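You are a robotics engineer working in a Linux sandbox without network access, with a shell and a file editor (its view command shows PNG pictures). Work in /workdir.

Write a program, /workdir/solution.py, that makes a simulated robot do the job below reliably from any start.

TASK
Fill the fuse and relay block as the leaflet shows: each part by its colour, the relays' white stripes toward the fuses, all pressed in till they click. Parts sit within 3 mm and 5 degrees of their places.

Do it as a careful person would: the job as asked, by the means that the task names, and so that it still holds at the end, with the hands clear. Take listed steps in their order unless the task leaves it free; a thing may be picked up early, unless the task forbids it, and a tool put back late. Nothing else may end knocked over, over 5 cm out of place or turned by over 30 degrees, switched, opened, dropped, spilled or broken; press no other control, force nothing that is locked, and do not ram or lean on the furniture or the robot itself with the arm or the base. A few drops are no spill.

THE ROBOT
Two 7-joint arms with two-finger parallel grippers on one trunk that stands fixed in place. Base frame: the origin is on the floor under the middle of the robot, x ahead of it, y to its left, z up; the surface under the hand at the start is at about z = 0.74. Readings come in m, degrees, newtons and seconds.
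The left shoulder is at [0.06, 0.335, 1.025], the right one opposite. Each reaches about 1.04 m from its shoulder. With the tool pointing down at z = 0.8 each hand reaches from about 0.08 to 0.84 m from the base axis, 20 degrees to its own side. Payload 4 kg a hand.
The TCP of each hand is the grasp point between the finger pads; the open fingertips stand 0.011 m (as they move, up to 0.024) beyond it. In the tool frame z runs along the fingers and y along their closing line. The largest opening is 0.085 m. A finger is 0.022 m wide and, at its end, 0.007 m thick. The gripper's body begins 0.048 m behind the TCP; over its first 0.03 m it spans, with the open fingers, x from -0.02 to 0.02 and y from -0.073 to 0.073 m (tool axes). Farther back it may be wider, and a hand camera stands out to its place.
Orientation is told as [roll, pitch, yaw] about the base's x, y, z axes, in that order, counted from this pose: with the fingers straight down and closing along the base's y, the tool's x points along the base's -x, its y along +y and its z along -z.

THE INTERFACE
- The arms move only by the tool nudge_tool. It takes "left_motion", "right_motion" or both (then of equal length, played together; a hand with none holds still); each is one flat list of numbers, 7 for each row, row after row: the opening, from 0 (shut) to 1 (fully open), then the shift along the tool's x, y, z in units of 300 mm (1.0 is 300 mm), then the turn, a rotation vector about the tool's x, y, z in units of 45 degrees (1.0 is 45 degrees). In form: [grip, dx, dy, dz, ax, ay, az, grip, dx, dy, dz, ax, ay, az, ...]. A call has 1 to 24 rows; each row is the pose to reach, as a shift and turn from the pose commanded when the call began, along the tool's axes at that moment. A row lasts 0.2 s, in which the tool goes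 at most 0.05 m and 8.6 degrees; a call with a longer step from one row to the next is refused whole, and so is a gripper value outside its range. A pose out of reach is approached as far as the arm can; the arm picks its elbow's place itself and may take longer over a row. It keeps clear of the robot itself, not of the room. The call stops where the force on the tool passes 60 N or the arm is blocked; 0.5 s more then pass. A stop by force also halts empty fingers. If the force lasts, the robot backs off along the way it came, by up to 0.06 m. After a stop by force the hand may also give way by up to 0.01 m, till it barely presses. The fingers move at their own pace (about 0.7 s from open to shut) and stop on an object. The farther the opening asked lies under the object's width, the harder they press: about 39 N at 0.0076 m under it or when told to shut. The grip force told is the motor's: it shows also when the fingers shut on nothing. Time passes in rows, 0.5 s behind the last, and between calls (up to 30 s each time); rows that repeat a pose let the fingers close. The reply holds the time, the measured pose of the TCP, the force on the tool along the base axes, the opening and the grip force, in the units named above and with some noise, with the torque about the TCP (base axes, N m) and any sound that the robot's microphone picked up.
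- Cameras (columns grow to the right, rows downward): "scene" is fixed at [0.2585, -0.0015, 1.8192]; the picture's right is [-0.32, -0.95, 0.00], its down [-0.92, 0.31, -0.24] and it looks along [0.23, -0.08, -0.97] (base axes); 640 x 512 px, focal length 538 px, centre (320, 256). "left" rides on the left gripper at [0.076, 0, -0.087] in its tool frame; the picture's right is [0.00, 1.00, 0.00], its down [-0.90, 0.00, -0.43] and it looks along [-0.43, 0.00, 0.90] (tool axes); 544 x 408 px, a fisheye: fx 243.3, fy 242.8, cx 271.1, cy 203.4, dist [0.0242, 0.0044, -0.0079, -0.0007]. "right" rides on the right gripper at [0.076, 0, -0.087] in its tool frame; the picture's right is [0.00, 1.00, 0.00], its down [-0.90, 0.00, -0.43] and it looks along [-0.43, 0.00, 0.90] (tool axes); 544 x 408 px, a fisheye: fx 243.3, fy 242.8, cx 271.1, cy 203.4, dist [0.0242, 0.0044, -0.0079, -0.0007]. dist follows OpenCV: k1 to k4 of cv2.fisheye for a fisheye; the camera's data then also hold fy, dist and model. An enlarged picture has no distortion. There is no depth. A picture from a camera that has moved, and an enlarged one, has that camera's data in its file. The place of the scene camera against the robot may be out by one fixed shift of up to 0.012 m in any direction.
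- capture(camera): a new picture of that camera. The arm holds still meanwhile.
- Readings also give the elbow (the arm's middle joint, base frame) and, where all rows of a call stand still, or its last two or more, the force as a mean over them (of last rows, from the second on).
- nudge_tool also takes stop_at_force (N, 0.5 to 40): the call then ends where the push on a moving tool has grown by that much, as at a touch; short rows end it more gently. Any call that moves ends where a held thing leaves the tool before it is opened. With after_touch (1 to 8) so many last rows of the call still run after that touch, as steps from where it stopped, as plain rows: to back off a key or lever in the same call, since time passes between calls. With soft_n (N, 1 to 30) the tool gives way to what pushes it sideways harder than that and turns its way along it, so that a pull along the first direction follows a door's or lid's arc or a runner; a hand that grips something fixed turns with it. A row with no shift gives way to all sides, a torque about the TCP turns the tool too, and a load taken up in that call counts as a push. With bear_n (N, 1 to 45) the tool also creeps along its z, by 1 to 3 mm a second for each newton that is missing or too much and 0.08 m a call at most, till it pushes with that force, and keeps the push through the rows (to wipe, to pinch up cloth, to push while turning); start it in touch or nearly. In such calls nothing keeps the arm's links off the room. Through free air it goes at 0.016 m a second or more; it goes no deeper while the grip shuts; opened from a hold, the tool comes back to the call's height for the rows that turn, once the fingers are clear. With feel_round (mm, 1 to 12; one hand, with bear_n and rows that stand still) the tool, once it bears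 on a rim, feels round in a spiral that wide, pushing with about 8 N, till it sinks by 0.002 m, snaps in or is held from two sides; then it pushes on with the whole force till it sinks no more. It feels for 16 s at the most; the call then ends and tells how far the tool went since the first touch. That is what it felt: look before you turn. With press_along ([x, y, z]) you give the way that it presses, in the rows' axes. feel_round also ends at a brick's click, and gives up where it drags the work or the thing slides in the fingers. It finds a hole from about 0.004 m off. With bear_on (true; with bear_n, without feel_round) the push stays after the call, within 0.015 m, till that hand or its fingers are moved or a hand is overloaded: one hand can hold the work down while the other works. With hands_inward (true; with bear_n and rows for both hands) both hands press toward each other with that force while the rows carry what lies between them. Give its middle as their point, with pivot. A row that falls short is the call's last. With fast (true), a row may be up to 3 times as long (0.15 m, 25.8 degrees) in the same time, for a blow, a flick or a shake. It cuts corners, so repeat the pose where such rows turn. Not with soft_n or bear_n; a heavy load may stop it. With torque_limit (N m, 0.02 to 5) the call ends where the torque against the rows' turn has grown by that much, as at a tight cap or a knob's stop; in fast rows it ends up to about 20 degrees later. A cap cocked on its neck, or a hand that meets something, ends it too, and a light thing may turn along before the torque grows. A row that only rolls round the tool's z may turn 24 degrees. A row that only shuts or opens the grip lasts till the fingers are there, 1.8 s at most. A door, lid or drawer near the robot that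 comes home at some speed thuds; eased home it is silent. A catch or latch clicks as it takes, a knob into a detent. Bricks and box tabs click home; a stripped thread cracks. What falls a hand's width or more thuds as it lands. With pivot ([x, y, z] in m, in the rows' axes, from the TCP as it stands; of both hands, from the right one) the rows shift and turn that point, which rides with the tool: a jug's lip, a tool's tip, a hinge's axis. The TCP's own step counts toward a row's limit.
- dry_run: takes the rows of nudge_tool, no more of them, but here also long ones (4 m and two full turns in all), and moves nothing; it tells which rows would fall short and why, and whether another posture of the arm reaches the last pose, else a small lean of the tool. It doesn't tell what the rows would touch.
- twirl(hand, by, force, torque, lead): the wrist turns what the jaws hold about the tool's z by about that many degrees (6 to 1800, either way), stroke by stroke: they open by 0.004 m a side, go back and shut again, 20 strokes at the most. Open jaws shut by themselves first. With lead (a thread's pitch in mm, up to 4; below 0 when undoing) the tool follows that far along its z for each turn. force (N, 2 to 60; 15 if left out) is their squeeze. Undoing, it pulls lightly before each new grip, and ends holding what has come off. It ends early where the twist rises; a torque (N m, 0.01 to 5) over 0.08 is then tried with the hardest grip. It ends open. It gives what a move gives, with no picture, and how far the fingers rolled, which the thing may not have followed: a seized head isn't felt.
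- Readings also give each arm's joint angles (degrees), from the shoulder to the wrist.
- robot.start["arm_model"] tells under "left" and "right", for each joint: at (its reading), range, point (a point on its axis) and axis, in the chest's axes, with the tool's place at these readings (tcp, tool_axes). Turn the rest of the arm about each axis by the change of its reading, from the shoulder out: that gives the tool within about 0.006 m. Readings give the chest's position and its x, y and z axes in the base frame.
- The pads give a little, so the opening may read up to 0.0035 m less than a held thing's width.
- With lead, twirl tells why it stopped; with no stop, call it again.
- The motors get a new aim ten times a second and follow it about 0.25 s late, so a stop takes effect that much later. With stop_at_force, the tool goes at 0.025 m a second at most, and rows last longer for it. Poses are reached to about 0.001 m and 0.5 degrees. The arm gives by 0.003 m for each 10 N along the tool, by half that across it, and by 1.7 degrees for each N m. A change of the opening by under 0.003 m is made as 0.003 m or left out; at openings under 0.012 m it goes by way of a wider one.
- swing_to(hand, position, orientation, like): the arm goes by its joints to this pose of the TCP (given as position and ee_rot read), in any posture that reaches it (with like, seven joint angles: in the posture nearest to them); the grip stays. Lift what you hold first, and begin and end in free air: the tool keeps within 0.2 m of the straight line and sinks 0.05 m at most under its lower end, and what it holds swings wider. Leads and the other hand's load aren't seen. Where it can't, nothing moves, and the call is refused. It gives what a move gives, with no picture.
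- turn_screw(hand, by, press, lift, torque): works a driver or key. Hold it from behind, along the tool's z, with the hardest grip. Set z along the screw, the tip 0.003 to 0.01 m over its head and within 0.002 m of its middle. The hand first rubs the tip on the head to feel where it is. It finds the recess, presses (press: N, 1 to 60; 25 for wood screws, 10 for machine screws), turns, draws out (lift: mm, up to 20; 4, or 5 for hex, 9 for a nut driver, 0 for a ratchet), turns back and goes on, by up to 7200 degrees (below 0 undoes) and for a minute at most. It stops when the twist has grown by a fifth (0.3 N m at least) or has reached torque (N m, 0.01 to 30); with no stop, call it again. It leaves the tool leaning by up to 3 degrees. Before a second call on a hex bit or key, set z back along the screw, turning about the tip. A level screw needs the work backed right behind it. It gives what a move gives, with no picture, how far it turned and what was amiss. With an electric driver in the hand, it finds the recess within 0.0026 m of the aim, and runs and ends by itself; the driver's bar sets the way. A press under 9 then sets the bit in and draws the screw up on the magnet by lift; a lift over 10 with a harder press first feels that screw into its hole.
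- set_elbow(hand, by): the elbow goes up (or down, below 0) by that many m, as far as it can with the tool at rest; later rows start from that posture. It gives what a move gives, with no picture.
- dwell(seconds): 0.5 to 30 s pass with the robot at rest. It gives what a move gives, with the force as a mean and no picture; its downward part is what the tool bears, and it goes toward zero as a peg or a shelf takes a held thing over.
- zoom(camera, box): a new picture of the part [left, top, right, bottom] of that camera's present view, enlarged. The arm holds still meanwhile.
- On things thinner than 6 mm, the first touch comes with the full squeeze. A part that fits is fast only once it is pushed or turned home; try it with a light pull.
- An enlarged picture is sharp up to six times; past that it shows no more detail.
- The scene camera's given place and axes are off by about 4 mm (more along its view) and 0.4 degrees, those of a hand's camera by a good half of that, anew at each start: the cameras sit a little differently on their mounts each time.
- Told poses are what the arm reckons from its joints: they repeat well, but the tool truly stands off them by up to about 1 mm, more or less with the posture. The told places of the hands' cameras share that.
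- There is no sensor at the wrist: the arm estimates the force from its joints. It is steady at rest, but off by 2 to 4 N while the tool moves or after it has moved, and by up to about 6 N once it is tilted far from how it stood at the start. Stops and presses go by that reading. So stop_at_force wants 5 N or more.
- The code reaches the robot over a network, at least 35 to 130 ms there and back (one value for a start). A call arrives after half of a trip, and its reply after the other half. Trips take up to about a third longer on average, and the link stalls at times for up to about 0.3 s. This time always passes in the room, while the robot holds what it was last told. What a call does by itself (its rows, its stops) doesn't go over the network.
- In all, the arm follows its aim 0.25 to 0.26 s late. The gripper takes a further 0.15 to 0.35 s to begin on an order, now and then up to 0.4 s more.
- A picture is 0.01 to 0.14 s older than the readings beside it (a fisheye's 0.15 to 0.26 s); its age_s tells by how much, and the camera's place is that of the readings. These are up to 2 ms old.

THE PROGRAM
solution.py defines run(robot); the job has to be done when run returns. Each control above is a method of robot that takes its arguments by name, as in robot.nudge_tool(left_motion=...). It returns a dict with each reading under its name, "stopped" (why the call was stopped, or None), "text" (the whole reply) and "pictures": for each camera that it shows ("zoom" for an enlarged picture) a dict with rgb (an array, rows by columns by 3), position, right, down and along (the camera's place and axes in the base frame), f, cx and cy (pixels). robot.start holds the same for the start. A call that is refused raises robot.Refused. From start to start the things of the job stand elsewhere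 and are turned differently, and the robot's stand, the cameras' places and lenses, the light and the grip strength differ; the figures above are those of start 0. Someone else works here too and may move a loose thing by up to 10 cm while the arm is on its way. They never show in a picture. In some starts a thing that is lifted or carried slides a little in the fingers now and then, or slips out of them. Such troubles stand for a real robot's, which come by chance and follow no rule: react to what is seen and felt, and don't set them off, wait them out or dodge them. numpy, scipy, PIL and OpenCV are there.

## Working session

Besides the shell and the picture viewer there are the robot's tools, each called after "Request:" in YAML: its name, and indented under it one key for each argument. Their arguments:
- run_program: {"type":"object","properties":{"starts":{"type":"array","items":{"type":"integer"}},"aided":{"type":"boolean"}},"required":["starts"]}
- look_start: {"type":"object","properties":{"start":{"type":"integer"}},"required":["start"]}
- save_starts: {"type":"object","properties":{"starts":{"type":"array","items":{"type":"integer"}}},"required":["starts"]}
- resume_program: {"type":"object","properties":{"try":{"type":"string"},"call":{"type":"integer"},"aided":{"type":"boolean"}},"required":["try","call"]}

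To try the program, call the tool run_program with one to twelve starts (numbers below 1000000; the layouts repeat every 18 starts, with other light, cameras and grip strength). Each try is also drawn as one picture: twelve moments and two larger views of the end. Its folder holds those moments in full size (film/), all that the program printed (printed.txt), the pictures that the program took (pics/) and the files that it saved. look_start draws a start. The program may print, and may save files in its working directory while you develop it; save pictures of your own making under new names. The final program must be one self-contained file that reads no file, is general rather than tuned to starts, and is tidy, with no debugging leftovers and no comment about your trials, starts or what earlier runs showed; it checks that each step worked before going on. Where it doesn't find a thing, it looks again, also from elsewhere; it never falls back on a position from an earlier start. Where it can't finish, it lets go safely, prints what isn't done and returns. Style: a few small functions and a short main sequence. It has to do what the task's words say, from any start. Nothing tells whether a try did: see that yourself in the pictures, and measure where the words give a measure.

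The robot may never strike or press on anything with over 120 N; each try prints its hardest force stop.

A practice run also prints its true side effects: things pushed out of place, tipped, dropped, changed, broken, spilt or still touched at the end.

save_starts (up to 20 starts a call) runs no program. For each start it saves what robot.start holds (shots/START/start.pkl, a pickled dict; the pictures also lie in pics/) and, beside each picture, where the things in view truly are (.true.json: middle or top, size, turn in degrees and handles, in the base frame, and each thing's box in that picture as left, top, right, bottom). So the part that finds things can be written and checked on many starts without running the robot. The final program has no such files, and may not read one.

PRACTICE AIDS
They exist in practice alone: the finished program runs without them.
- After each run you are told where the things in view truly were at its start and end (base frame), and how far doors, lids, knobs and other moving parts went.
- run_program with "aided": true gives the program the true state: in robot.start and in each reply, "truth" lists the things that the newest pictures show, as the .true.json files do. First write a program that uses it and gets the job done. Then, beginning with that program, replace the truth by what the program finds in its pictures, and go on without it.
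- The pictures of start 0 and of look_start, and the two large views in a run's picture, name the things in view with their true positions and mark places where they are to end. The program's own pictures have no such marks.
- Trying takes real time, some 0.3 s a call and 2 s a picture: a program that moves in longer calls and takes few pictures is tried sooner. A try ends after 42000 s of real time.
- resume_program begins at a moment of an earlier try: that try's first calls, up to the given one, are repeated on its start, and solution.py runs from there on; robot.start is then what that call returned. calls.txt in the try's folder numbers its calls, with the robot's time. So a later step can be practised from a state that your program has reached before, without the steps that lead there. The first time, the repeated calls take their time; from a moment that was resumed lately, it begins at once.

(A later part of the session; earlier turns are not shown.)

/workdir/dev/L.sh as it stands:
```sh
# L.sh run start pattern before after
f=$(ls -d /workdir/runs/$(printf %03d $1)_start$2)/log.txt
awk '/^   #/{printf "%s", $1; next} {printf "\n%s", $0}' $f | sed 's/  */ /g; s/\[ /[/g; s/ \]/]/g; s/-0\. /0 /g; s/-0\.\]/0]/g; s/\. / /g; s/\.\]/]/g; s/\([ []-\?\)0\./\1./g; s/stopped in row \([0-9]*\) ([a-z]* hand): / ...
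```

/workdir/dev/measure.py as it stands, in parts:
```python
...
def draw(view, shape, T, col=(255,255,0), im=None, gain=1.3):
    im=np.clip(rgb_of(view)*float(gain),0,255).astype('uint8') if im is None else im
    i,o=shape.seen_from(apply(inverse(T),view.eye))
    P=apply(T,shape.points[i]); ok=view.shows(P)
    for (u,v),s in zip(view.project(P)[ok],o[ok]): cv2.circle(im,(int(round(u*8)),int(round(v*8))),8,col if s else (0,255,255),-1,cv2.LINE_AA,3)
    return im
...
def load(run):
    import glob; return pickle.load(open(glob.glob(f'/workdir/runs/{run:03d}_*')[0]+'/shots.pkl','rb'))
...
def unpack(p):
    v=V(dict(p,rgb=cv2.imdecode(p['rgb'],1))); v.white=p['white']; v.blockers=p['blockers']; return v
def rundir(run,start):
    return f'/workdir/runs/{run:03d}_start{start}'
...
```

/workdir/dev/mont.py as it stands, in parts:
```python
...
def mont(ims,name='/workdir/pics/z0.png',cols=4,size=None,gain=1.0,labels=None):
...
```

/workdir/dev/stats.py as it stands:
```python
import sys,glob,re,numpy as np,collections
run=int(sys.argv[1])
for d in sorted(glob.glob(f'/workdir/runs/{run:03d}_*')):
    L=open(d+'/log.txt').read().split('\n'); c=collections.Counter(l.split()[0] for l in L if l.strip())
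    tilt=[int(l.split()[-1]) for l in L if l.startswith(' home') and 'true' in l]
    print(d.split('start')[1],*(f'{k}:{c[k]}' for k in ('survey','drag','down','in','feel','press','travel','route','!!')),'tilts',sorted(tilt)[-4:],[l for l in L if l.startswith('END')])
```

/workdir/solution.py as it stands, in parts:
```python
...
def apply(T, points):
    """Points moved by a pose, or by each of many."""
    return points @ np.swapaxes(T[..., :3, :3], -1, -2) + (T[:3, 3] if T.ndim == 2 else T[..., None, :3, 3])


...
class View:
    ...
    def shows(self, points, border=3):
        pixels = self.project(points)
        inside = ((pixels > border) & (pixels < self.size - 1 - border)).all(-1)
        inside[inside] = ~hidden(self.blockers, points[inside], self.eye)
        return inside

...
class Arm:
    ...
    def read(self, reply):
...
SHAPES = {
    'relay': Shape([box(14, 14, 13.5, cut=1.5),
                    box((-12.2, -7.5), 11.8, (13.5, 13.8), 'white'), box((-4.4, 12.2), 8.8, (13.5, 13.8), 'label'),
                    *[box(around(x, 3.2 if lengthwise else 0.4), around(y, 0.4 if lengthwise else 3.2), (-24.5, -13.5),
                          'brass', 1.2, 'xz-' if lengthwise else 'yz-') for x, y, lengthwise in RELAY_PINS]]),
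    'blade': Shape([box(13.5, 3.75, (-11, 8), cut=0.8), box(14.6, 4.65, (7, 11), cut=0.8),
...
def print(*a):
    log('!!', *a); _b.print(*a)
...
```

Request:
run_program:
  starts: [90,91,92,93,97,98,102,104]
  aided: true

```text
start 90: the program ran to its end; ended at 2763 s after 1866 calls; force stops 0; side effects: none; picture: runs/020_start90/film.png
truly, at the start (base frame, m): black cube relay middle [0.549, 0.368, 0.754], turned -132.0 degrees; blue cube relay middle [0.711, 0.345, 0.754], turned -122.0 degrees; grey cube relay middle [0.591, 0.19, 0.766], turned -91.0 degrees; black cube relay middle [0.647, 0.189, 0.766], turned -91.0 degrees; blue cube relay middle [0.646, 0.133, 0.766], turned -91.0 degrees; yellow blade fuse middle [0.536, -0.387, 0.763], turned -84.0 degrees; red blade fuse middle [0.726, -0.437, 0.744], turned -136.0 degrees; green blade fuse middle [0.697, -0.26, 0.744], turned -3.0 degrees; orange blade fuse middle [0.542, -0.442, 0.763], turned -84.0 degrees; yellow blade fuse middle [0.674, -0.367, 0.744], turned -1.0 degrees; blue blade fuse middle [0.46, -0.171, 0.744], turned 147.0 degrees; green cartridge fuse middle [0.501, -0.434, 0.765], turned 162.0 degrees; pink cartridge fuse middle [0.586, 0.118, 0.765], turned -12.0 degrees; yellow cartridge fuse middle [0.503, 0.095, 0.747], turned 81.0 degrees; pink cartridge fuse middle [0.438, -0.294, 0.747], turned 46.0 degrees; red cartridge fuse middle [0.479, -0.37, 0.765], turned 1.0 degrees
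truly, at the end (base frame, m): black cube relay middle [0.641, -0.102, 0.793], turned -90.0 degrees; blue cube relay middle [0.641, -0.148, 0.793], turned -90.0 degrees; grey cube relay middle [0.641, -0.056, 0.793], turned -90.0 degrees; black cube relay middle [0.641, 0.036, 0.793], turned -91.0 degrees; blue cube relay middle [0.641, -0.01, 0.793], turned -90.0 degrees; yellow blade fuse middle [0.585, -0.113, 0.79], turned -90.0 degrees; red blade fuse middle [0.585, 0.001, 0.79], turned 90.0 degrees; green blade fuse middle [0.585, -0.037, 0.79], turned -90.0 degrees; orange blade fuse middle [0.585, -0.075, 0.79], turned -90.0 degrees; yellow blade fuse middle [0.585, 0.039, 0.79], turned -90.0 degrees; blue blade fuse middle [0.585, -0.151, 0.79], turned 90.0 degrees; green cartridge fuse middle [0.531, 0.036, 0.789], turned 91.0 degrees; pink cartridge fuse middle [0.531, -0.102, 0.789], turned 90.0 degrees; yellow cartridge fuse middle [0.531, -0.056, 0.789], turned 91.0 degrees; pink cartridge fuse middle [0.531, -0.01, 0.789], turned 89.0 degrees; red cartridge fuse middle [0.531, -0.148, 0.789], turned -90.0 degrees
the black relay slipped out
injected drop of the green blade
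injected drop of the green cartridge
the green cartridge slipped out
injected drop of the pink cartridge
injected drop of the yellow cartridge
the yellow cartridge slipped out
injected drop of the red cartridge
injected drop of the brown plug

start 91: the program ran to its end; ended at 3084 s after 2126 calls; force stops 0; side effects: none; picture: runs/020_start91/film.png
truly, at the start (base frame, m): black cube relay middle [0.586, 0.529, 0.754], turned -157.0 degrees; blue cube relay middle [0.768, 0.446, 0.754], turned 61.0 degrees; grey cube relay middle [0.562, 0.42, 0.766], turned -91.0 degrees; black cube relay middle [0.685, 0.409, 0.754], turned 124.0 degrees; blue cube relay middle [0.617, 0.363, 0.766], turned -91.0 degrees; yellow blade fuse middle [0.547, -0.156, 0.763], turned -90.0 degrees; red blade fuse middle [0.798, -0.213, 0.744], turned -53.0 degrees; green blade fuse middle [0.703, -0.055, 0.744], turned -156.0 degrees; orange blade fuse middle [0.487, -0.328, 0.744], turned -69.0 degrees; yellow blade fuse middle [0.827, -0.147, 0.744], turned 25.0 degrees; blue blade fuse middle [0.547, -0.1, 0.763], turned -90.0 degrees; green cartridge fuse middle [0.487, -0.269, 0.747], turned -176.0 degrees; pink cartridge fuse middle [0.548, 0.339, 0.765], turned -34.0 degrees; yellow cartridge fuse middle [0.511, 0.348, 0.765], turned 16.0 degrees; pink cartridge fuse middle [0.472, -0.115, 0.765], turned 147.0 degrees; red cartridge fuse middle [0.491, -0.156, 0.772], turned -90.0 degrees
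truly, at the end (base frame, m): black cube relay middle [0.641, 0.098, 0.793], turned -90.0 degrees; blue cube relay middle [0.641, 0.052, 0.793], turned -90.0 degrees; grey cube relay middle [0.641, 0.144, 0.793], turned -90.0 degrees; black cube relay middle [0.641, 0.236, 0.793], turned -90.0 degrees; blue cube relay middle [0.641, 0.19, 0.793], turned -90.0 degrees; yellow blade fuse middle [0.585, 0.239, 0.79], turned 90.0 degrees; red blade fuse middle [0.585, 0.201, 0.79], turned -90.0 degrees; green blade fuse middle [0.585, 0.163, 0.79], turned -90.0 degrees; orange blade fuse middle [0.585, 0.125, 0.79], turned -90.0 degrees; yellow blade fuse middle [0.585, 0.087, 0.79], turned -90.0 degrees; blue blade fuse middle [0.585, 0.049, 0.79], turned -90.0 degrees; green cartridge fuse middle [0.531, 0.236, 0.789], turned 90.0 degrees; pink cartridge fuse middle [0.531, 0.19, 0.789], turned -90.0 degrees; yellow cartridge fuse middle [0.531, 0.144, 0.789], turned -90.0 degrees; pink cartridge fuse middle [0.531, 0.098, 0.789], turned 89.0 degrees; red cartridge fuse middle [0.531, 0.052, 0.789], turned -90.0 degrees
the black relay slipped out
the blue relay slipped out
the blue relay slipped out
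injected drop of the red blade
injected drop of the pink cartridge
injected drop of the yellow cartridge
injected drop of the white plug
injected drop of the brown plug
no way to take a plug
no way to take a plug
no way to take a plug
no way to take a plug
no way to take a plug
no way to take a plug
no way to take a plug
no way to take a plug
Not done: the white plug in socket 1 of its row.

start 92: the program ran to its end; ended at 2910 s after 1937 calls; force stops 0; side effects: none; picture: runs/020_start92/film.png
truly, at the start (base frame, m): black cube relay middle [0.585, 0.411, 0.766], turned -90.0 degrees; blue cube relay middle [0.809, 0.366, 0.754], turned 178.0 degrees; grey cube relay middle [0.585, 0.355, 0.766], turned -90.0 degrees; black cube relay middle [0.733, 0.359, 0.754], turned -57.0 degrees; blue cube relay middle [0.713, 0.29, 0.754], turned -112.0 degrees; yellow blade fuse middle [0.604, -0.203, 0.763], turned -96.0 degrees; red blade fuse middle [0.654, -0.264, 0.763], turned -96.0 degrees; green blade fuse middle [0.665, -0.153, 0.763], turned -96.0 degrees; orange blade fuse middle [0.596, -0.38, 0.744], turned -85.0 degrees; yellow blade fuse middle [0.66, -0.209, 0.763], turned -96.0 degrees; blue blade fuse middle [0.609, -0.147, 0.763], turned -96.0 degrees; green cartridge fuse middle [0.5, -0.331, 0.747], turned -4.0 degrees; pink cartridge fuse middle [0.621, 0.277, 0.765], turned 163.0 degrees; yellow cartridge fuse middle [0.493, 0.245, 0.749], turned -103.0 degrees; pink cartridge fuse middle [0.546, -0.131, 0.765], turned -46.0 degrees; red cartridge fuse middle [0.456, -0.179, 0.747], turned -33.0 degrees
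truly, at the end (base frame, m): black cube relay middle [0.641, 0.048, 0.793], turned -90.0 degrees; blue cube relay middle [0.641, 0.002, 0.793], turned -90.0 degrees; grey cube relay middle [0.641, 0.094, 0.793], turned -90.0 degrees; black cube relay middle [0.641, 0.186, 0.793], turned -90.0 degrees; blue cube relay middle [0.641, 0.14, 0.793], turned -90.0 degrees; yellow blade fuse middle [0.585, 0.037, 0.79], turned -90.0 degrees; red blade fuse middle [0.585, 0.151, 0.79], turned 90.0 degrees; green blade fuse middle [0.585, 0.113, 0.79], turned 90.0 degrees; orange blade fuse middle [0.585, 0.075, 0.79], turned -90.0 degrees; yellow blade fuse middle [0.585, 0.189, 0.79], turned -90.0 degrees; blue blade fuse middle [0.585, -0.001, 0.79], turned -90.0 degrees; green cartridge fuse middle [0.531, 0.186, 0.789], turned 91.0 degrees; pink cartridge fuse middle [0.531, 0.14, 0.789], turned 89.0 degrees; yellow cartridge fuse middle [0.531, 0.094, 0.789], turned 90.0 degrees; pink cartridge fuse middle [0.531, 0.048, 0.789], turned -90.0 degrees; red cartridge fuse middle [0.531, 0.002, 0.789], turned -89.0 degrees
injected drop of the black relay
the black relay slipped out
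injected drop of the blue relay
injected drop of the green blade
no hold on the orange blade
injected drop of the yellow blade
injected drop of the pink cartridge
injected drop of the pink cartridge
injected drop of the red cartridge
injected drop of the white plug

start 93: the program ran to its end; ended at 2753 s after 1768 calls; force stops 0; side effects: none; picture: runs/020_start93/film.png
truly, at the start (base frame, m): black cube relay middle [0.522, 0.507, 0.754], turned 129.0 degrees; blue cube relay middle [0.724, 0.469, 0.754], turned 159.0 degrees; grey cube relay middle [0.585, 0.355, 0.766], turned -90.0 degrees; black cube relay middle [0.776, 0.353, 0.754], turned -28.0 degrees; blue cube relay middle [0.705, 0.251, 0.754], turned 160.0 degrees; yellow blade fuse middle [0.516, -0.193, 0.763], turned -86.0 degrees; red blade fuse middle [0.805, -0.161, 0.744], turned 143.0 degrees; green blade fuse middle [0.69, -0.101, 0.744], turned -71.0 degrees; orange blade fuse middle [0.676, -0.346, 0.744], turned -173.0 degrees; yellow blade fuse middle [0.702, -0.188, 0.744], turned 103.0 degrees; blue blade fuse middle [0.484, -0.091, 0.744], turned -44.0 degrees; green cartridge fuse middle [0.402, -0.261, 0.747], turned -152.0 degrees; pink cartridge fuse middle [0.626, 0.307, 0.765], turned -78.0 degrees; yellow cartridge fuse middle [0.503, 0.325, 0.765], turned -24.0 degrees; pink cartridge fuse middle [0.407, -0.158, 0.749], turned 137.0 degrees; red cartridge fuse middle [0.419, -0.196, 0.749], turned -142.0 degrees
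truly, at the end (base frame, m): black cube relay middle [0.641, 0.186, 0.793], turned -90.0 degrees; blue cube relay middle [0.641, 0.14, 0.793], turned -90.0 degrees; grey cube relay middle [0.641, 0.094, 0.793], turned -90.0 degrees; black cube relay middle [0.641, 0.048, 0.793], turned -90.0 degrees; blue cube relay middle [0.641, 0.002, 0.793], turned -90.0 degrees; yellow blade fuse middle [0.585, 0.037, 0.79], turned -90.0 degrees; red blade fuse middle [0.585, 0.151, 0.79], turned -90.0 degrees; green blade fuse middle [0.585, 0.113, 0.79], turned -90.0 degrees; orange blade fuse middle [0.585, 0.075, 0.79], turned -90.0 degrees; yellow blade fuse middle [0.585, 0.189, 0.79], turned -90.0 degrees; blue blade fuse middle [0.585, -0.001, 0.79], turned 90.0 degrees; green cartridge fuse middle [0.531, 0.186, 0.789], turned -90.0 degrees; pink cartridge fuse middle [0.531, 0.14, 0.789], turned 90.0 degrees; yellow cartridge fuse middle [0.531, 0.094, 0.789], turned 90.0 degrees; pink cartridge fuse middle [0.531, 0.048, 0.789], turned 89.0 degrees; red cartridge fuse middle [0.531, 0.002, 0.789], turned -92.0 degrees
injected drop of the black relay
injected drop of the blue relay
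injected drop of the green blade
injected drop of the yellow blade
injected drop of the pink cartridge
injected drop of the red cartridge
injected drop of the brown plug
Not done: the white plug in socket 1 of its row.
Not done: the brown plug in socket 2 of its row.

start 97: the program ran to its end; ended at 2466 s after 1644 calls; force stops 1, the hardest at 60 N; side effects: none; picture: runs/020_start97/film.png
truly, at the start (base frame, m): black cube relay middle [0.587, 0.341, 0.766], turned -80.0 degrees; blue cube relay middle [0.627, 0.452, 0.754], turned -11.0 degrees; grey cube relay middle [0.597, 0.286, 0.766], turned -80.0 degrees; black cube relay middle [0.749, 0.29, 0.754], turned -86.0 degrees; blue cube relay middle [0.769, 0.16, 0.754], turned -82.0 degrees; yellow blade fuse middle [0.635, -0.265, 0.763], turned -90.0 degrees; red blade fuse middle [0.691, -0.321, 0.763], turned -90.0 degrees; green blade fuse middle [0.773, -0.114, 0.744], turned 154.0 degrees; orange blade fuse middle [0.506, -0.407, 0.744], turned -79.0 degrees; yellow blade fuse middle [0.691, -0.265, 0.763], turned -90.0 degrees; blue blade fuse middle [0.635, -0.209, 0.763], turned -90.0 degrees; green cartridge fuse middle [0.544, -0.378, 0.749], turned 103.0 degrees; pink cartridge fuse middle [0.606, 0.231, 0.772], turned -80.0 degrees; yellow cartridge fuse middle [0.543, 0.228, 0.765], turned -42.0 degrees; pink cartridge fuse middle [0.582, -0.161, 0.747], turned 66.0 degrees; red cartridge fuse middle [0.48, -0.292, 0.747], turned 12.0 degrees
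truly, at the end (base frame, m): black cube relay middle [0.691, -0.002, 0.793], turned -91.0 degrees; blue cube relay middle [0.691, -0.048, 0.793], turned -90.0 degrees; grey cube relay middle [0.691, 0.044, 0.793], turned -90.0 degrees; black cube relay middle [0.691, 0.136, 0.793], turned -90.0 degrees; blue cube relay middle [0.691, 0.09, 0.793], turned -90.0 degrees; yellow blade fuse middle [0.635, -0.013, 0.79], turned 90.0 degrees; red blade fuse middle [0.635, 0.101, 0.79], turned 90.0 degrees; green blade fuse middle [0.635, 0.063, 0.79], turned -90.0 degrees; orange blade fuse middle [0.635, 0.025, 0.79], turned -90.0 degrees; yellow blade fuse middle [0.635, 0.139, 0.79], turned 90.0 degrees; blue blade fuse middle [0.635, -0.051, 0.79], turned -90.0 degrees; green cartridge fuse middle [0.581, 0.136, 0.789], turned 90.0 degrees; pink cartridge fuse middle [0.581, -0.002, 0.789], turned -90.0 degrees; yellow cartridge fuse middle [0.581, 0.044, 0.789], turned 90.0 degrees; pink cartridge fuse middle [0.581, 0.09, 0.789], turned 89.0 degrees; red cartridge fuse middle [0.581, -0.048, 0.789], turned 90.0 degrees
the yellow blade sits badly in the fingers
injected drop of the red blade
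out of reach
out of reach
injected drop of the yellow cartridge
injected drop of the pink cartridge
the white plug slipped out

start 98: the program ran to its end; ended at 2140 s after 1391 calls; force stops 0; side effects: none; picture: runs/020_start98/film.png
truly, at the start (base frame, m): black cube relay middle [0.585, 0.261, 0.766], turned -90.0 degrees; blue cube relay middle [0.641, 0.261, 0.766], turned -90.0 degrees; grey cube relay middle [0.585, 0.205, 0.766], turned -90.0 degrees; black cube relay middle [0.641, 0.205, 0.766], turned -90.0 degrees; blue cube relay middle [0.641, 0.149, 0.766], turned -90.0 degrees; yellow blade fuse middle [0.585, -0.365, 0.763], turned -90.0 degrees; red blade fuse middle [0.548, -0.488, 0.744], turned 154.0 degrees; green blade fuse middle [0.641, -0.309, 0.763], turned -90.0 degrees; orange blade fuse middle [0.585, -0.421, 0.763], turned -90.0 degrees; yellow blade fuse middle [0.641, -0.365, 0.763], turned -90.0 degrees; blue blade fuse middle [0.591, -0.246, 0.744], turned -164.0 degrees; green cartridge fuse middle [0.433, -0.399, 0.747], turned 12.0 degrees; pink cartridge fuse middle [0.606, 0.083, 0.747], turned -49.0 degrees; yellow cartridge fuse middle [0.452, 0.084, 0.747], turned 176.0 degrees; pink cartridge fuse middle [0.429, -0.293, 0.747], turned -5.0 degrees; red cartridge fuse middle [0.456, -0.335, 0.747], turned -57.0 degrees
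truly, at the end (base frame, m): black cube relay middle [0.641, 0.036, 0.793], turned -90.0 degrees; blue cube relay middle [0.641, -0.01, 0.793], turned -90.0 degrees; grey cube relay middle [0.641, -0.056, 0.793], turned -90.0 degrees; black cube relay middle [0.641, -0.102, 0.793], turned -90.0 degrees; blue cube relay middle [0.641, -0.148, 0.793], turned -90.0 degrees; yellow blade fuse middle [0.585, -0.113, 0.79], turned -90.0 degrees; red blade fuse middle [0.585, 0.001, 0.79], turned 90.0 degrees; green blade fuse middle [0.585, -0.037, 0.79], turned -90.0 degrees; orange blade fuse middle [0.585, -0.075, 0.79], turned 90.0 degrees; yellow blade fuse middle [0.585, 0.039, 0.79], turned -90.0 degrees; green cartridge fuse middle [0.531, 0.036, 0.789], turned 91.0 degrees; pink cartridge fuse middle [0.531, -0.102, 0.789], turned 90.0 degrees; yellow cartridge fuse middle [0.531, -0.056, 0.789], turned 90.0 degrees; pink cartridge fuse middle [0.531, -0.01, 0.789], turned 91.0 degrees; red cartridge fuse middle [0.531, -0.148, 0.789], turned -90.0 degrees; white harness plug middle [0.625, -0.199, 0.799], turned 90.0 degrees
injected drop of the blue relay
injected drop of the orange blade
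injected drop of the yellow blade
injected drop of the green cartridge
injected drop of the yellow cartridge

start 102: the program ran to its end; ended at 4576 s after 3389 calls; force stops 0; side effects: none; picture: runs/020_start102/film.png
truly, at the start (base frame, m): black cube relay middle [0.56, 0.386, 0.766], turned -95.0 degrees; blue cube relay middle [0.85, 0.242, 0.754], turned -173.0 degrees; grey cube relay middle [0.554, 0.33, 0.766], turned -95.0 degrees; black cube relay middle [0.61, 0.325, 0.766], turned -95.0 degrees; blue cube relay middle [0.722, 0.253, 0.754], turned -171.0 degrees; yellow blade fuse middle [0.484, -0.28, 0.763], turned -91.0 degrees; red blade fuse middle [0.8, -0.318, 0.744], turned 19.0 degrees; green blade fuse middle [0.693, -0.158, 0.744], turned -7.0 degrees; orange blade fuse middle [0.483, -0.336, 0.763], turned -91.0 degrees; yellow blade fuse middle [0.54, -0.282, 0.763], turned -91.0 degrees; blue blade fuse middle [0.449, -0.065, 0.744], turned -38.0 degrees; green cartridge fuse middle [0.374, -0.305, 0.754], turned -85.0 degrees; pink cartridge fuse middle [0.611, 0.197, 0.747], turned -176.0 degrees; yellow cartridge fuse middle [0.492, 0.299, 0.765], turned 103.0 degrees; pink cartridge fuse middle [0.488, -0.144, 0.747], turned 10.0 degrees; red cartridge fuse middle [0.426, -0.228, 0.765], turned 58.0 degrees
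truly, at the end (base frame, m): black cube relay middle [0.56, 0.386, 0.766], turned -95.0 degrees; blue cube relay middle [0.85, 0.242, 0.754], turned -173.0 degrees; grey cube relay middle [0.554, 0.33, 0.766], turned -95.0 degrees; black cube relay middle [0.61, 0.325, 0.766], turned -95.0 degrees; blue cube relay middle [0.722, 0.253, 0.754], turned -171.0 degrees; yellow blade fuse middle [0.389, -0.13, 0.744], turned 90.0 degrees; red blade fuse middle [0.8, -0.318, 0.744], turned 19.0 degrees; green blade fuse middle [0.693, -0.158, 0.744], turned -7.0 degrees; orange blade fuse middle [0.483, -0.336, 0.763], turned -91.0 degrees; yellow blade fuse middle [0.324, -0.018, 0.744], turned 130.0 degrees; blue blade fuse middle [0.45, -0.066, 0.744], turned -39.0 degrees; green cartridge fuse middle [0.769, 0.103, 0.747], turned -162.0 degrees; pink cartridge fuse middle [0.611, 0.197, 0.747], turned -176.0 degrees; yellow cartridge fuse middle [0.492, 0.299, 0.765], turned 103.0 degrees; pink cartridge fuse middle [0.488, -0.144, 0.747], turned 10.0 degrees; red cartridge fuse middle [0.426, -0.228, 0.765], turned 58.0 degrees
a relay is not found
a relay is not found
a relay is not found
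a relay is not found
a relay is not found
a relay is not found
a relay is not found
a relay is not found
a relay is not found
a relay is not found
the yellow blade does not find its socket
the yellow blade does not find its socket
the yellow blade does not find its socket
the yellow blade is gone
the yellow blade does not find its socket
the yellow blade does not find its socket
the yellow blade does not find its socket
the yellow blade does not find its socket
the yellow blade does not find its socket
the yellow blade does not find its socket
injected drop of the green cartridge
the pink cartridge is gone
the pink cartridge is gone
the pink cartridge is gone
the pink cartridge is gone
the pink cartridge is gone
the pink cartridge is gone
the pink cartridge is gone
the pink cartridge is gone
the pink cartridge is gone
a plug is not found
the white plug is gone
the white plug is gone
a plug is not found
the white plug is gone
the white plug is gone
a plug is not found
the white plug is gone
the white plug is gone
a plug is not found
Not done: the black relay in socket 1 of its row.
Not done: the blue relay in socket 2 of its row.
Not done: the grey relay in socket 3 of its row.
Not done: the black relay in socket 4 of its row.
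Not done: the blue relay in socket 5 of its row.
Not done: the yellow blade in socket 1 of its row.
Not done: the red blade in socket 2 of its row.
Not done: the green blade in socket 3 of its row.
Not done: the orange blade in socket 4 of its row.
Not done: the yellow blade in socket 5 of its row.
Not done: the blue blade in socket 6 of its row.
Not done: the green cartridge in socket 1 of its row.
Not done: the pink cartridge in socket 2 of its row.
Not done: the yellow cartridge in socket 3 of its row.
Not done: the pink cartridge in socket 4 of its row.
Not done: the red cartridge in socket 5 of its row.
Not done: the white plug in socket 1 of its row.
Not done: the brown plug in socket 2 of its row.

start 104: the program ran to its end; ended at 2767 s after 1839 calls; force stops 0; side effects: none; picture: runs/020_start104/film.png
truly, at the start (base frame, m): black cube relay middle [0.672, 0.402, 0.766], turned -78.0 degrees; blue cube relay middle [0.727, 0.413, 0.766], turned -78.0 degrees; grey cube relay middle [0.683, 0.347, 0.766], turned -78.0 degrees; black cube relay middle [0.738, 0.358, 0.766], turned -78.0 degrees; blue cube relay middle [0.768, 0.188, 0.754], turned 103.0 degrees; yellow blade fuse middle [0.63, -0.258, 0.763], turned -86.0 degrees; red blade fuse middle [0.766, -0.43, 0.744], turned 81.0 degrees; green blade fuse middle [0.681, -0.198, 0.763], turned -86.0 degrees; orange blade fuse middle [0.605, -0.396, 0.744], turned 110.0 degrees; yellow blade fuse middle [0.685, -0.254, 0.763], turned -86.0 degrees; blue blade fuse middle [0.625, -0.202, 0.763], turned -86.0 degrees; green cartridge fuse middle [0.529, -0.326, 0.754], turned -79.0 degrees; pink cartridge fuse middle [0.696, 0.274, 0.765], turned -41.0 degrees;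 yellow cartridge fuse middle [0.483, 0.231, 0.747], turned -29.0 degrees; pink cartridge fuse middle [0.533, -0.244, 0.758], turned -114.0 degrees; red cartridge fuse middle [0.574, -0.262, 0.772], turned -86.0 degrees
truly, at the end (base frame, m): black cube relay middle [0.691, 0.136, 0.793], turned -91.0 degrees; blue cube relay middle [0.691, -0.048, 0.794], turned -90.0 degrees; grey cube relay middle [0.691, 0.044, 0.794], turned -90.0 degrees; black cube relay middle [0.691, -0.002, 0.794], turned -90.0 degrees; blue cube relay middle [0.691, 0.09, 0.793], turned -90.0 degrees; yellow blade fuse middle [0.635, 0.139, 0.79], turned 90.0 degrees; red blade fuse middle [0.635, 0.101, 0.79], turned -90.0 degrees; green blade fuse middle [0.635, 0.063, 0.79], turned -90.0 degrees; orange blade fuse middle [0.635, 0.025, 0.79], turned 90.0 degrees; yellow blade fuse middle [0.635, -0.013, 0.79], turned 90.0 degrees; blue blade fuse middle [0.635, -0.051, 0.79], turned -90.0 degrees; green cartridge fuse middle [0.581, 0.136, 0.789], turned 91.0 degrees; pink cartridge fuse middle [0.581, 0.09, 0.789], turned 90.0 degrees; yellow cartridge fuse middle [0.581, 0.044, 0.788], turned 88.0 degrees; pink cartridge fuse middle [0.581, -0.002, 0.788], turned 90.0 degrees; red cartridge fuse middle [0.581, -0.048, 0.789], turned -90.0 degrees
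injected drop of the black relay
injected drop of the green blade
injected drop of the orange blade
injected drop of the yellow blade
injected drop of the green cartridge
no hold on the pink cartridge
injected drop of the pink cartridge
injected drop of the red cartridge
injected drop of the brown plug
```

```bash
cd /workdir/dev; python stats.py 20 | cut -c1-170; head -8 /workdir/runs/020_start102/log.txt | cut -c1-260; grep -h calibrated /workdir/runs/019_*/log.txt /workdir/runs/020_*/log.txt | cut -c1-110; python - <<'E'
exec(open('measure.py').read())
d=pickle.load(open(rundir(20,102)+'/survey1.pkl','rb')); vs=[unpack(p) for p in d['views']]
B=d['things'][0][2]; print(B, len(vs)); print(np.array([v.white for v in vs[::6]]))
sel=[v for v in vs if v.shows(apply(B,SHAPES['block'].points)).mean()>.3][:8]
mont([draw(v,SHAPES['block'],B,gain=1) for v in sel],cols=4,size=330)
E
```

```text
102 survey:40 drag:0 down:13 in:27 feel:18 press:0 travel:1 route:0 !!:58 tilts [] ['END 0 4575.8 262MB 3292s elbows 0.983 1.147']
104 survey:10 drag:2 down:37 in:18 feel:0 press:45 travel:0 route:0 !!:9 tilts [2, 3, 6, 7] ['END 18 2767.2 257MB 693s elbows 1.137 1.01']
90 survey:10 drag:0 down:38 in:19 feel:0 press:54 travel:3 route:0 !!:9 tilts [1, 1, 2, 3] ['END 18 2763.0 260MB 748s elbows 1.03 1.131']
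91 survey:16 drag:0 down:34 in:17 feel:0 press:51 travel:3 route:0 !!:17 tilts [1, 2, 2, 8] ['END 17 3084.3 260MB 870s elbows 1.0479 1.068']
92 survey:11 drag:1 down:36 in:19 feel:1 press:54 travel:2 route:2 !!:10 tilts [2, 2, 2, 4] ['END 18 2909.9 256MB 846s elbows 1.041 1.105']
93 survey:8 drag:10 down:36 in:17 feel:0 press:48 travel:0 route:1 !!:9 tilts [1, 2, 3, 6] ['END 16 2753.2 263MB 773s elbows 1.0739 1.042']
97 survey:8 drag:0 down:35 in:18 feel:0 press:48 travel:1 route:0 !!:7 tilts [2, 4, 5, 5] ['END 18 2465.6 266MB 609s elbows 1.0289 1.0439']
98 survey:6 drag:0 down:28 in:18 feel:0 press:54 travel:0 route:0 !!:5 tilts [1, 1, 2, 5] ['END 18 2140.1 256MB 559s elbows 1.095 1.143']
zoomkeys ['stopped', 'text', '2.22 times; it has an f, cx and cy of its own', 'truth', 'pictures']
zoomkeys ['stopped', 'text', '2.22 times; it has an f, cx and cy of its own', 'truth', 'pictures']
calibrated 3 [ 2.639  2.159 -1.048] [ 0.027 -0.15  -0.014] [584.741  -1.793 784.995] 0.09
calibrated 5 [ 2.026 -1.583  1.307] [0.042 0.354 0.202] [585.428  -2.09  784.995] -0.02
survey missing ['black relay', 'blue relay', 'grey relay', 'black relay', 'blue relay', 'yellow cartridge', 'pink cartridge', 'brown plug'] 249MB 104s [585.085  -1.941 784.995] 0.04
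!! a relay is not found
survey missing ['black relay', 'blue relay', 'grey relay', 'black relay', 'blue relay', 'yellow cartridge', 'pink cartridge', 'brown plug'] 249MB 177s [585.085  -1.941 784.995] 0.04
!! a relay is not found
calibrated 10 [-1.578  1.723  0.45 ] [ 0.103 -0.062 -0.213] [584.455 -55.259 784.992] 0.01
calibrated 5 [-0.951  1.821 -1.422] [-0.256 -0.474  0.309] [585.575 -55.165 784.992] -0.32
calibrated 5 [ 1.353 -0.291 -1.149] [ 0.201 -0.078 -0.404] [634.835  94.407 785.022] 0.39
calibrated 11 [ 2.467 -3.519  2.851] [-0.033  0.166  0.044] [635.202  94.72  785.022] -0.04
calibrated 7 [ 0.575  1.056 -0.832] [ 0.094  0.258 -0.076] [584.588  44.7   784.99 ] 0.05
calibrated 8 [ 0.384  1.707 -3.47 ] [-0.011  0.174  0.128] [584.916  44.177 784.99 ] 0.05
calibrated 10 [0.7   1.109 4.518] [-0.029 -0.073 -0.125] [585.096 -56.094 785.025] -0.01
calibrated 5 [-0.755  1.503  1.65 ] [-0.361 -0.245  0.039] [584.732 -55.896 785.025] -0.14
calibrated 8 [ 2.948 -0.429 -3.17 ] [-0.057 -0.135 -0.103] [632.969  43.6   784.989] 0.11
calibrated 9 [-0.878 -0.873 -1.233] [-0.042  0.16   0.128] [634.815  43.305 784.989] -0.06
calibrated 7 [3.016 0.132 0.242] [0.166 0.078 0.053] [585.43   44.297 785.004] 0.09
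calibrated 8 [-1.463  0.371 -3.536] [-0.097  0.091 -0.144] [584.968  43.555 785.004] 0.01
calibrated 7 [ 1.187 -0.982 -0.604] [ 0.016 -0.12  -0.246] [584.479  43.199 785.006] -0.01
calibrated 8 [ 0.679 -3.755  0.044] [-0.219 -0.21   0.366] [583.527  42.632 785.006] -0.42
calibrated 5 [3.101 0.752 1.079] [-0.055 -0.192  0.138] [585.424  93.849 785.008] -0.16
calibrated 10 [ 2.287 -0.369  2.113] [-0.187 -0.171  0.076] [585.476  93.792 785.008] -0.09
calibrated 3 [ 2.639  2.159 -1.048] [ 0.027 -0.15  -0.014] [584.741  -1.793 784.995] 0.09
calibrated 5 [ 2.026 -1.583  1.307] [0.042 0.354 0.202] [585.428  -2.09  784.995] -0.02
calibrated 8 [ 2.131  0.479 -2.522] [0.07  0.142 0.157] [635.521  43.815 784.99 ] -0.01
calibrated 9 [-0.551  2.726 -1.847] [-0.36  -0.083  0.055] [635.32   42.826 784.99 ] -0.05
calibrated 10 [ 1.38  -1.431 -4.43 ] [-0.3    0.063  0.015] [583.634 -56.085 784.975] -0.08
calibrated 6 [ 1.272 -0.216 -1.996] [-0.289 -0.158  0.693] [585.897 -55.958 784.975] -0.39
calibrated 5 [0.592 0.649 4.71 ] [-0.009 -0.104 -0.296] [585.019 143.467 784.986] 0.1
calibrated 10 [-1.561  0.134 -1.839] [0.32  0.015 0.043] [585.073 143.729 784.986] -0.01
calibrated 5 [ 2.779 -0.076 -2.441] [ 0.238 -0.1   -0.24 ] [584.75   94.079 785.007] 0.01
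calibrated 10 [-0.955 -2.218  0.81 ] [ 0.231 -0.303  0.06 ] [584.889  94.042 785.007] -0.2
calibrated 5 [-0.307  0.902  1.158] [ 0.02   0.244 -0.249] [585.234  93.502 784.999] 0.17
calibrated 10 [-2.153  1.698 -0.159] [-0.139  0.079 -0.331] [585.363  93.725 784.999] -0.04
calibrated 8 [-0.257 -0.745  3.393] [ 0.028  0.063 -0.19 ] [637.029  43.643 785.006] 0.13
calibrated 9 [-1.259  1.308 -2.42 ] [ 0.157 -0.392  0.043] [635.724  43.696 785.006] -0.06
calibrated 10 [ 0.905 -2.355  1.507] [ 0.131 -0.189  0.353] [584.817 -56.069 785.017] 0.0
calibrated 6 [-0.87   1.805 -1.525] [0.118 0.365 0.311] [584.835 -56.577 785.017] -0.08
[[ 1.    -0.001  0.     0.585]
 [ 0.001  1.     0.    -0.002]
 [-0.    -0.     1.     0.785]
 [ 0.     0.     0.     1.   ]] 56
[[5.002 4.998 4.941]
 [5.165 5.161 5.104]
 [5.202 5.198 5.141]
 [5.042 5.038 4.982]
 [5.096 5.092 5.036]
 [5.026 5.054 5.09 ]
 [5.083 5.11  5.147]
 [5.205 5.233 5.269]
 [5.161 5.189 5.225]
 [5.026 5.054 5.09 ]]
```

View /workdir/pics/z0.png

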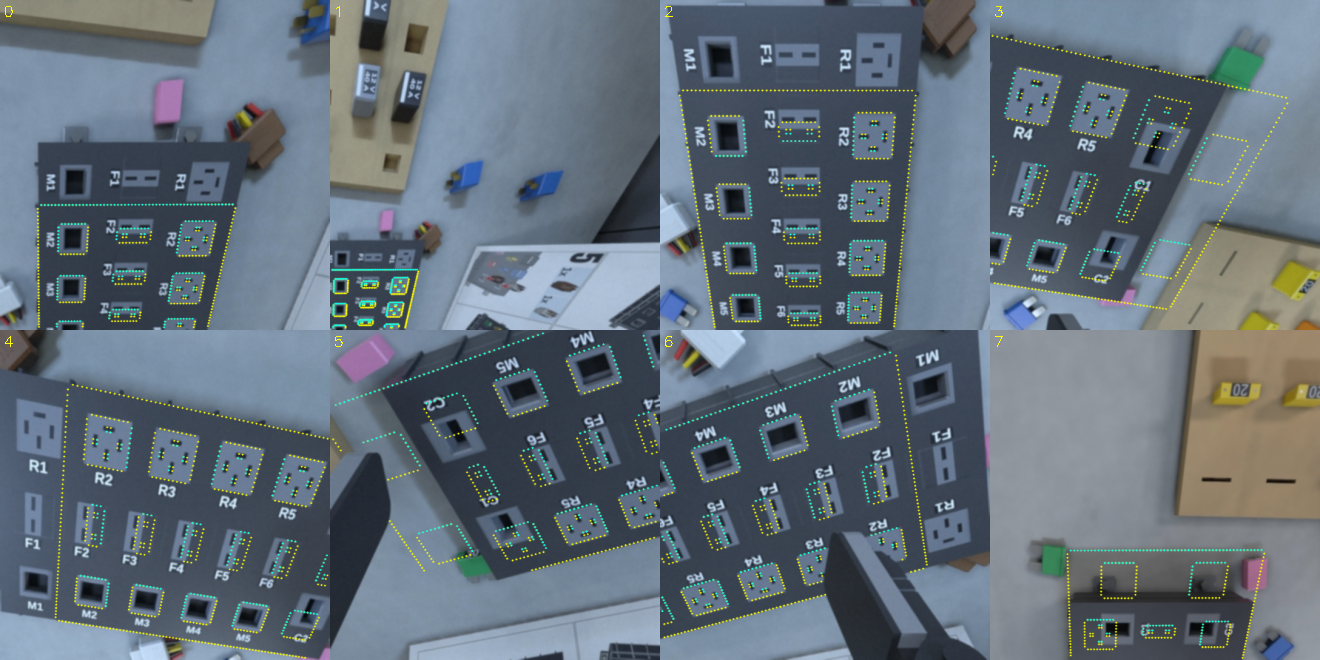

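Request:
save_starts:
  starts: [102,200,201,202,203,204,205,206,207,208,209,210,211,212,213,214,215,216,217,218]

```text
shots/102: start.pkl, pics/000_scene.true.json, pics/000_right.true.json, pics/000_left.true.json
shots/200: start.pkl, pics/000_scene.true.json, pics/000_right.true.json, pics/000_left.true.json
shots/201: start.pkl, pics/000_scene.true.json, pics/000_right.true.json, pics/000_left.true.json
shots/202: start.pkl, pics/000_scene.true.json, pics/000_right.true.json, pics/000_left.true.json
shots/203: start.pkl, pics/000_scene.true.json, pics/000_right.true.json, pics/000_left.true.json
shots/204: start.pkl, pics/000_scene.true.json, pics/000_right.true.json, pics/000_left.true.json
shots/205: start.pkl, pics/000_scene.true.json, pics/000_right.true.json, pics/000_left.true.json
shots/206: start.pkl, pics/000_scene.true.json, pics/000_right.true.json, pics/000_left.true.json
shots/207: start.pkl, pics/000_scene.true.json, pics/000_right.true.json, pics/000_left.true.json
shots/208: start.pkl, pics/000_scene.true.json, pics/000_right.true.json, pics/000_left.true.json
shots/209: start.pkl, pics/000_scene.true.json, pics/000_right.true.json, pics/000_left.true.json
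shots/210: start.pkl, pics/000_scene.true.json, pics/000_right.true.json, pics/000_left.true.json
shots/211: start.pkl, pics/000_scene.true.json, pics/000_right.true.json, pics/000_left.true.json
shots/212: start.pkl, pics/000_scene.true.json, pics/000_right.true.json, pics/000_left.true.json
shots/213: start.pkl, pics/000_scene.true.json, pics/000_right.true.json, pics/000_left.true.json
shots/214: start.pkl, pics/000_scene.true.json, pics/000_right.true.json, pics/000_left.true.json
shots/215: start.pkl, pics/000_scene.true.json, pics/000_right.true.json, pics/000_left.true.json
shots/216: start.pkl, pics/000_scene.true.json, pics/000_right.true.json, pics/000_left.true.json
shots/217: start.pkl, pics/000_scene.true.json, pics/000_right.true.json, pics/000_left.true.json
shots/218: start.pkl, pics/000_scene.true.json, pics/000_right.true.json, pics/000_left.true.json
```

Request:
save_starts:
  starts: [219,220,221,222,223,224,225,226,227,228,229,230,231,232,233,234,235,236,237,238]

```text
shots/219: start.pkl, pics/000_scene.true.json, pics/000_right.true.json, pics/000_left.true.json
shots/220: start.pkl, pics/000_scene.true.json, pics/000_right.true.json, pics/000_left.true.json
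shots/221: start.pkl, pics/000_scene.true.json, pics/000_right.true.json, pics/000_left.true.json
shots/222: start.pkl, pics/000_scene.true.json, pics/000_right.true.json, pics/000_left.true.json
shots/223: start.pkl, pics/000_scene.true.json, pics/000_right.true.json, pics/000_left.true.json
shots/224: start.pkl, pics/000_scene.true.json, pics/000_right.true.json, pics/000_left.true.json
shots/225: start.pkl, pics/000_scene.true.json, pics/000_right.true.json, pics/000_left.true.json
shots/226: start.pkl, pics/000_scene.true.json, pics/000_right.true.json, pics/000_left.true.json
shots/227: start.pkl, pics/000_scene.true.json, pics/000_right.true.json, pics/000_left.true.json
shots/228: start.pkl, pics/000_scene.true.json, pics/000_right.true.json, pics/000_left.true.json
shots/229: start.pkl, pics/000_scene.true.json, pics/000_right.true.json, pics/000_left.true.json
shots/230: start.pkl, pics/000_scene.true.json, pics/000_right.true.json, pics/000_left.true.json
shots/231: start.pkl, pics/000_scene.true.json, pics/000_right.true.json, pics/000_left.true.json
shots/232: start.pkl, pics/000_scene.true.json, pics/000_right.true.json, pics/000_left.true.json
shots/233: start.pkl, pics/000_scene.true.json, pics/000_right.true.json, pics/000_left.true.json
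shots/234: start.pkl, pics/000_scene.true.json, pics/000_right.true.json, pics/000_left.true.json
shots/235: start.pkl, pics/000_scene.true.json, pics/000_right.true.json, pics/000_left.true.json
shots/236: start.pkl, pics/000_scene.true.json, pics/000_right.true.json, pics/000_left.true.json
shots/237: start.pkl, pics/000_scene.true.json, pics/000_right.true.json, pics/000_left.true.json
shots/238: start.pkl, pics/000_scene.true.json, pics/000_right.true.json, pics/000_left.true.json
```

```bash
cd /workdir/dev; grep "^ block" /workdir/runs/020_start102/log.txt | head -5; grep -h "^ block" /workdir/runs/019_*/log.txt /workdir/runs/020_start9*/log.txt | awk '{print $2}' | sort -n | head -20 | tr '\n' ' '; echo; bash L.sh 20 91 "DROPPED white" 0 3; bash L.sh 20 91 "no way" 1 0 1; bash L.sh 20 93 "white plug|brown plug|^drag" 0 0 16; bash L.sh 20 97 "out of reach" 4 0
```

```text
 block 0.61 [-0.2  0.1 -0.1] [0.  0.  0.2] 9
 block 0.79 [0.7 0.1 0.2] [-0.  -0.  -0.1] 1
 block 0.38 [2.1 4.  0.5] [ 0.2 -0.   0.1] 9
 block 0.58 [0.  0.1 0.1] [ 0.  -0.1  0.1] 9
 block 0.45 [0.1 0.1 0.1] [-0.  0.  0.] 9
0.69 0.75 0.75 0.76 0.77 0.77 0.77 0.78 0.78 0.78 0.78 0.78 0.79 0.79 0.79 0.79 0.79 0.79 0.8 0.8 
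DROPPED white plug [.611 -.041] []
!! injected drop of the white plug
survey missing [] 260MB 656s [585.046 143.598 784.986] .05
2316 brown plug 1 left x [0, 0] [.696 .246 .75] [.41 0 .75]
 home 531 .9 [.3 -.3 .6] [.1 0 -.2] #115
!! no way to take a plug
2337 brown plug 1 left x [61, 30] [.365 .343 .75] [.545 -.049 .798]
 seen brown plug 735 .82 [-.1 .1 0] [.3 -.6 -.3]#117
--
DROPPED brown plug [.547 .021] []
!! injected drop of the brown plug
--
drag brown plug [-.015 0 0]
 seen brown plug 240 .65 [-.1 12.3 -11.6] [5.6 -88.5 -4.6]#118
2450 brown plug 1 left x [5, 0] [.581 .027 .791] [.545 -.049 .798]
 seen brown plug 570 .51 [-1.6 -14.5 4.1] [64 66 68.4]#119
drag brown plug [-.015 0 0]
 seen brown plug 285 .65 [1.2 2.1 7.8] [-84.6 .7 -.6]#120
drag brown plug [-.015 0 0]
 seen brown plug 244 .6 [-2.8 11.9 -4.9] [-1.9 -86.2 -3.1]#121
2504 brown plug 1 left x [3, 0] [.578 .027 .798] [.545 -.049 .798]
 seen brown plug 546 .47 [2.1 -13.3 -2.9] [68.6 65.6 68.4]#122
drag brown plug [-.015 0 0]
 seen brown plug 216 .55 [.6 -3.9 6.6] [-4.5 .6 -.2]#123
 press 20 [.5 .2 .7] [.5 -.7 -.3] [0 -1 21] 0
 press 32 [.2 .1 .5] [.7 -1.2 -.2] [-2 -1 33] 0
 home 515 .86 [-.2 -.4 0] [-.5 -.3 .2] true [-1.4 .3 -6] -90.0 0#70
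1338 green cartridge 0 right x [46, 45] [.546 -.379 .748] [.582 .136 .789]
!! out of reach
survey missing [] 266MB 404s [636.376 43.669 785.006] .04
1388 green cartridge 0 right x [46, 45] [.546 -.379 .748] [.582 .136 .789]
!! out of reach
```

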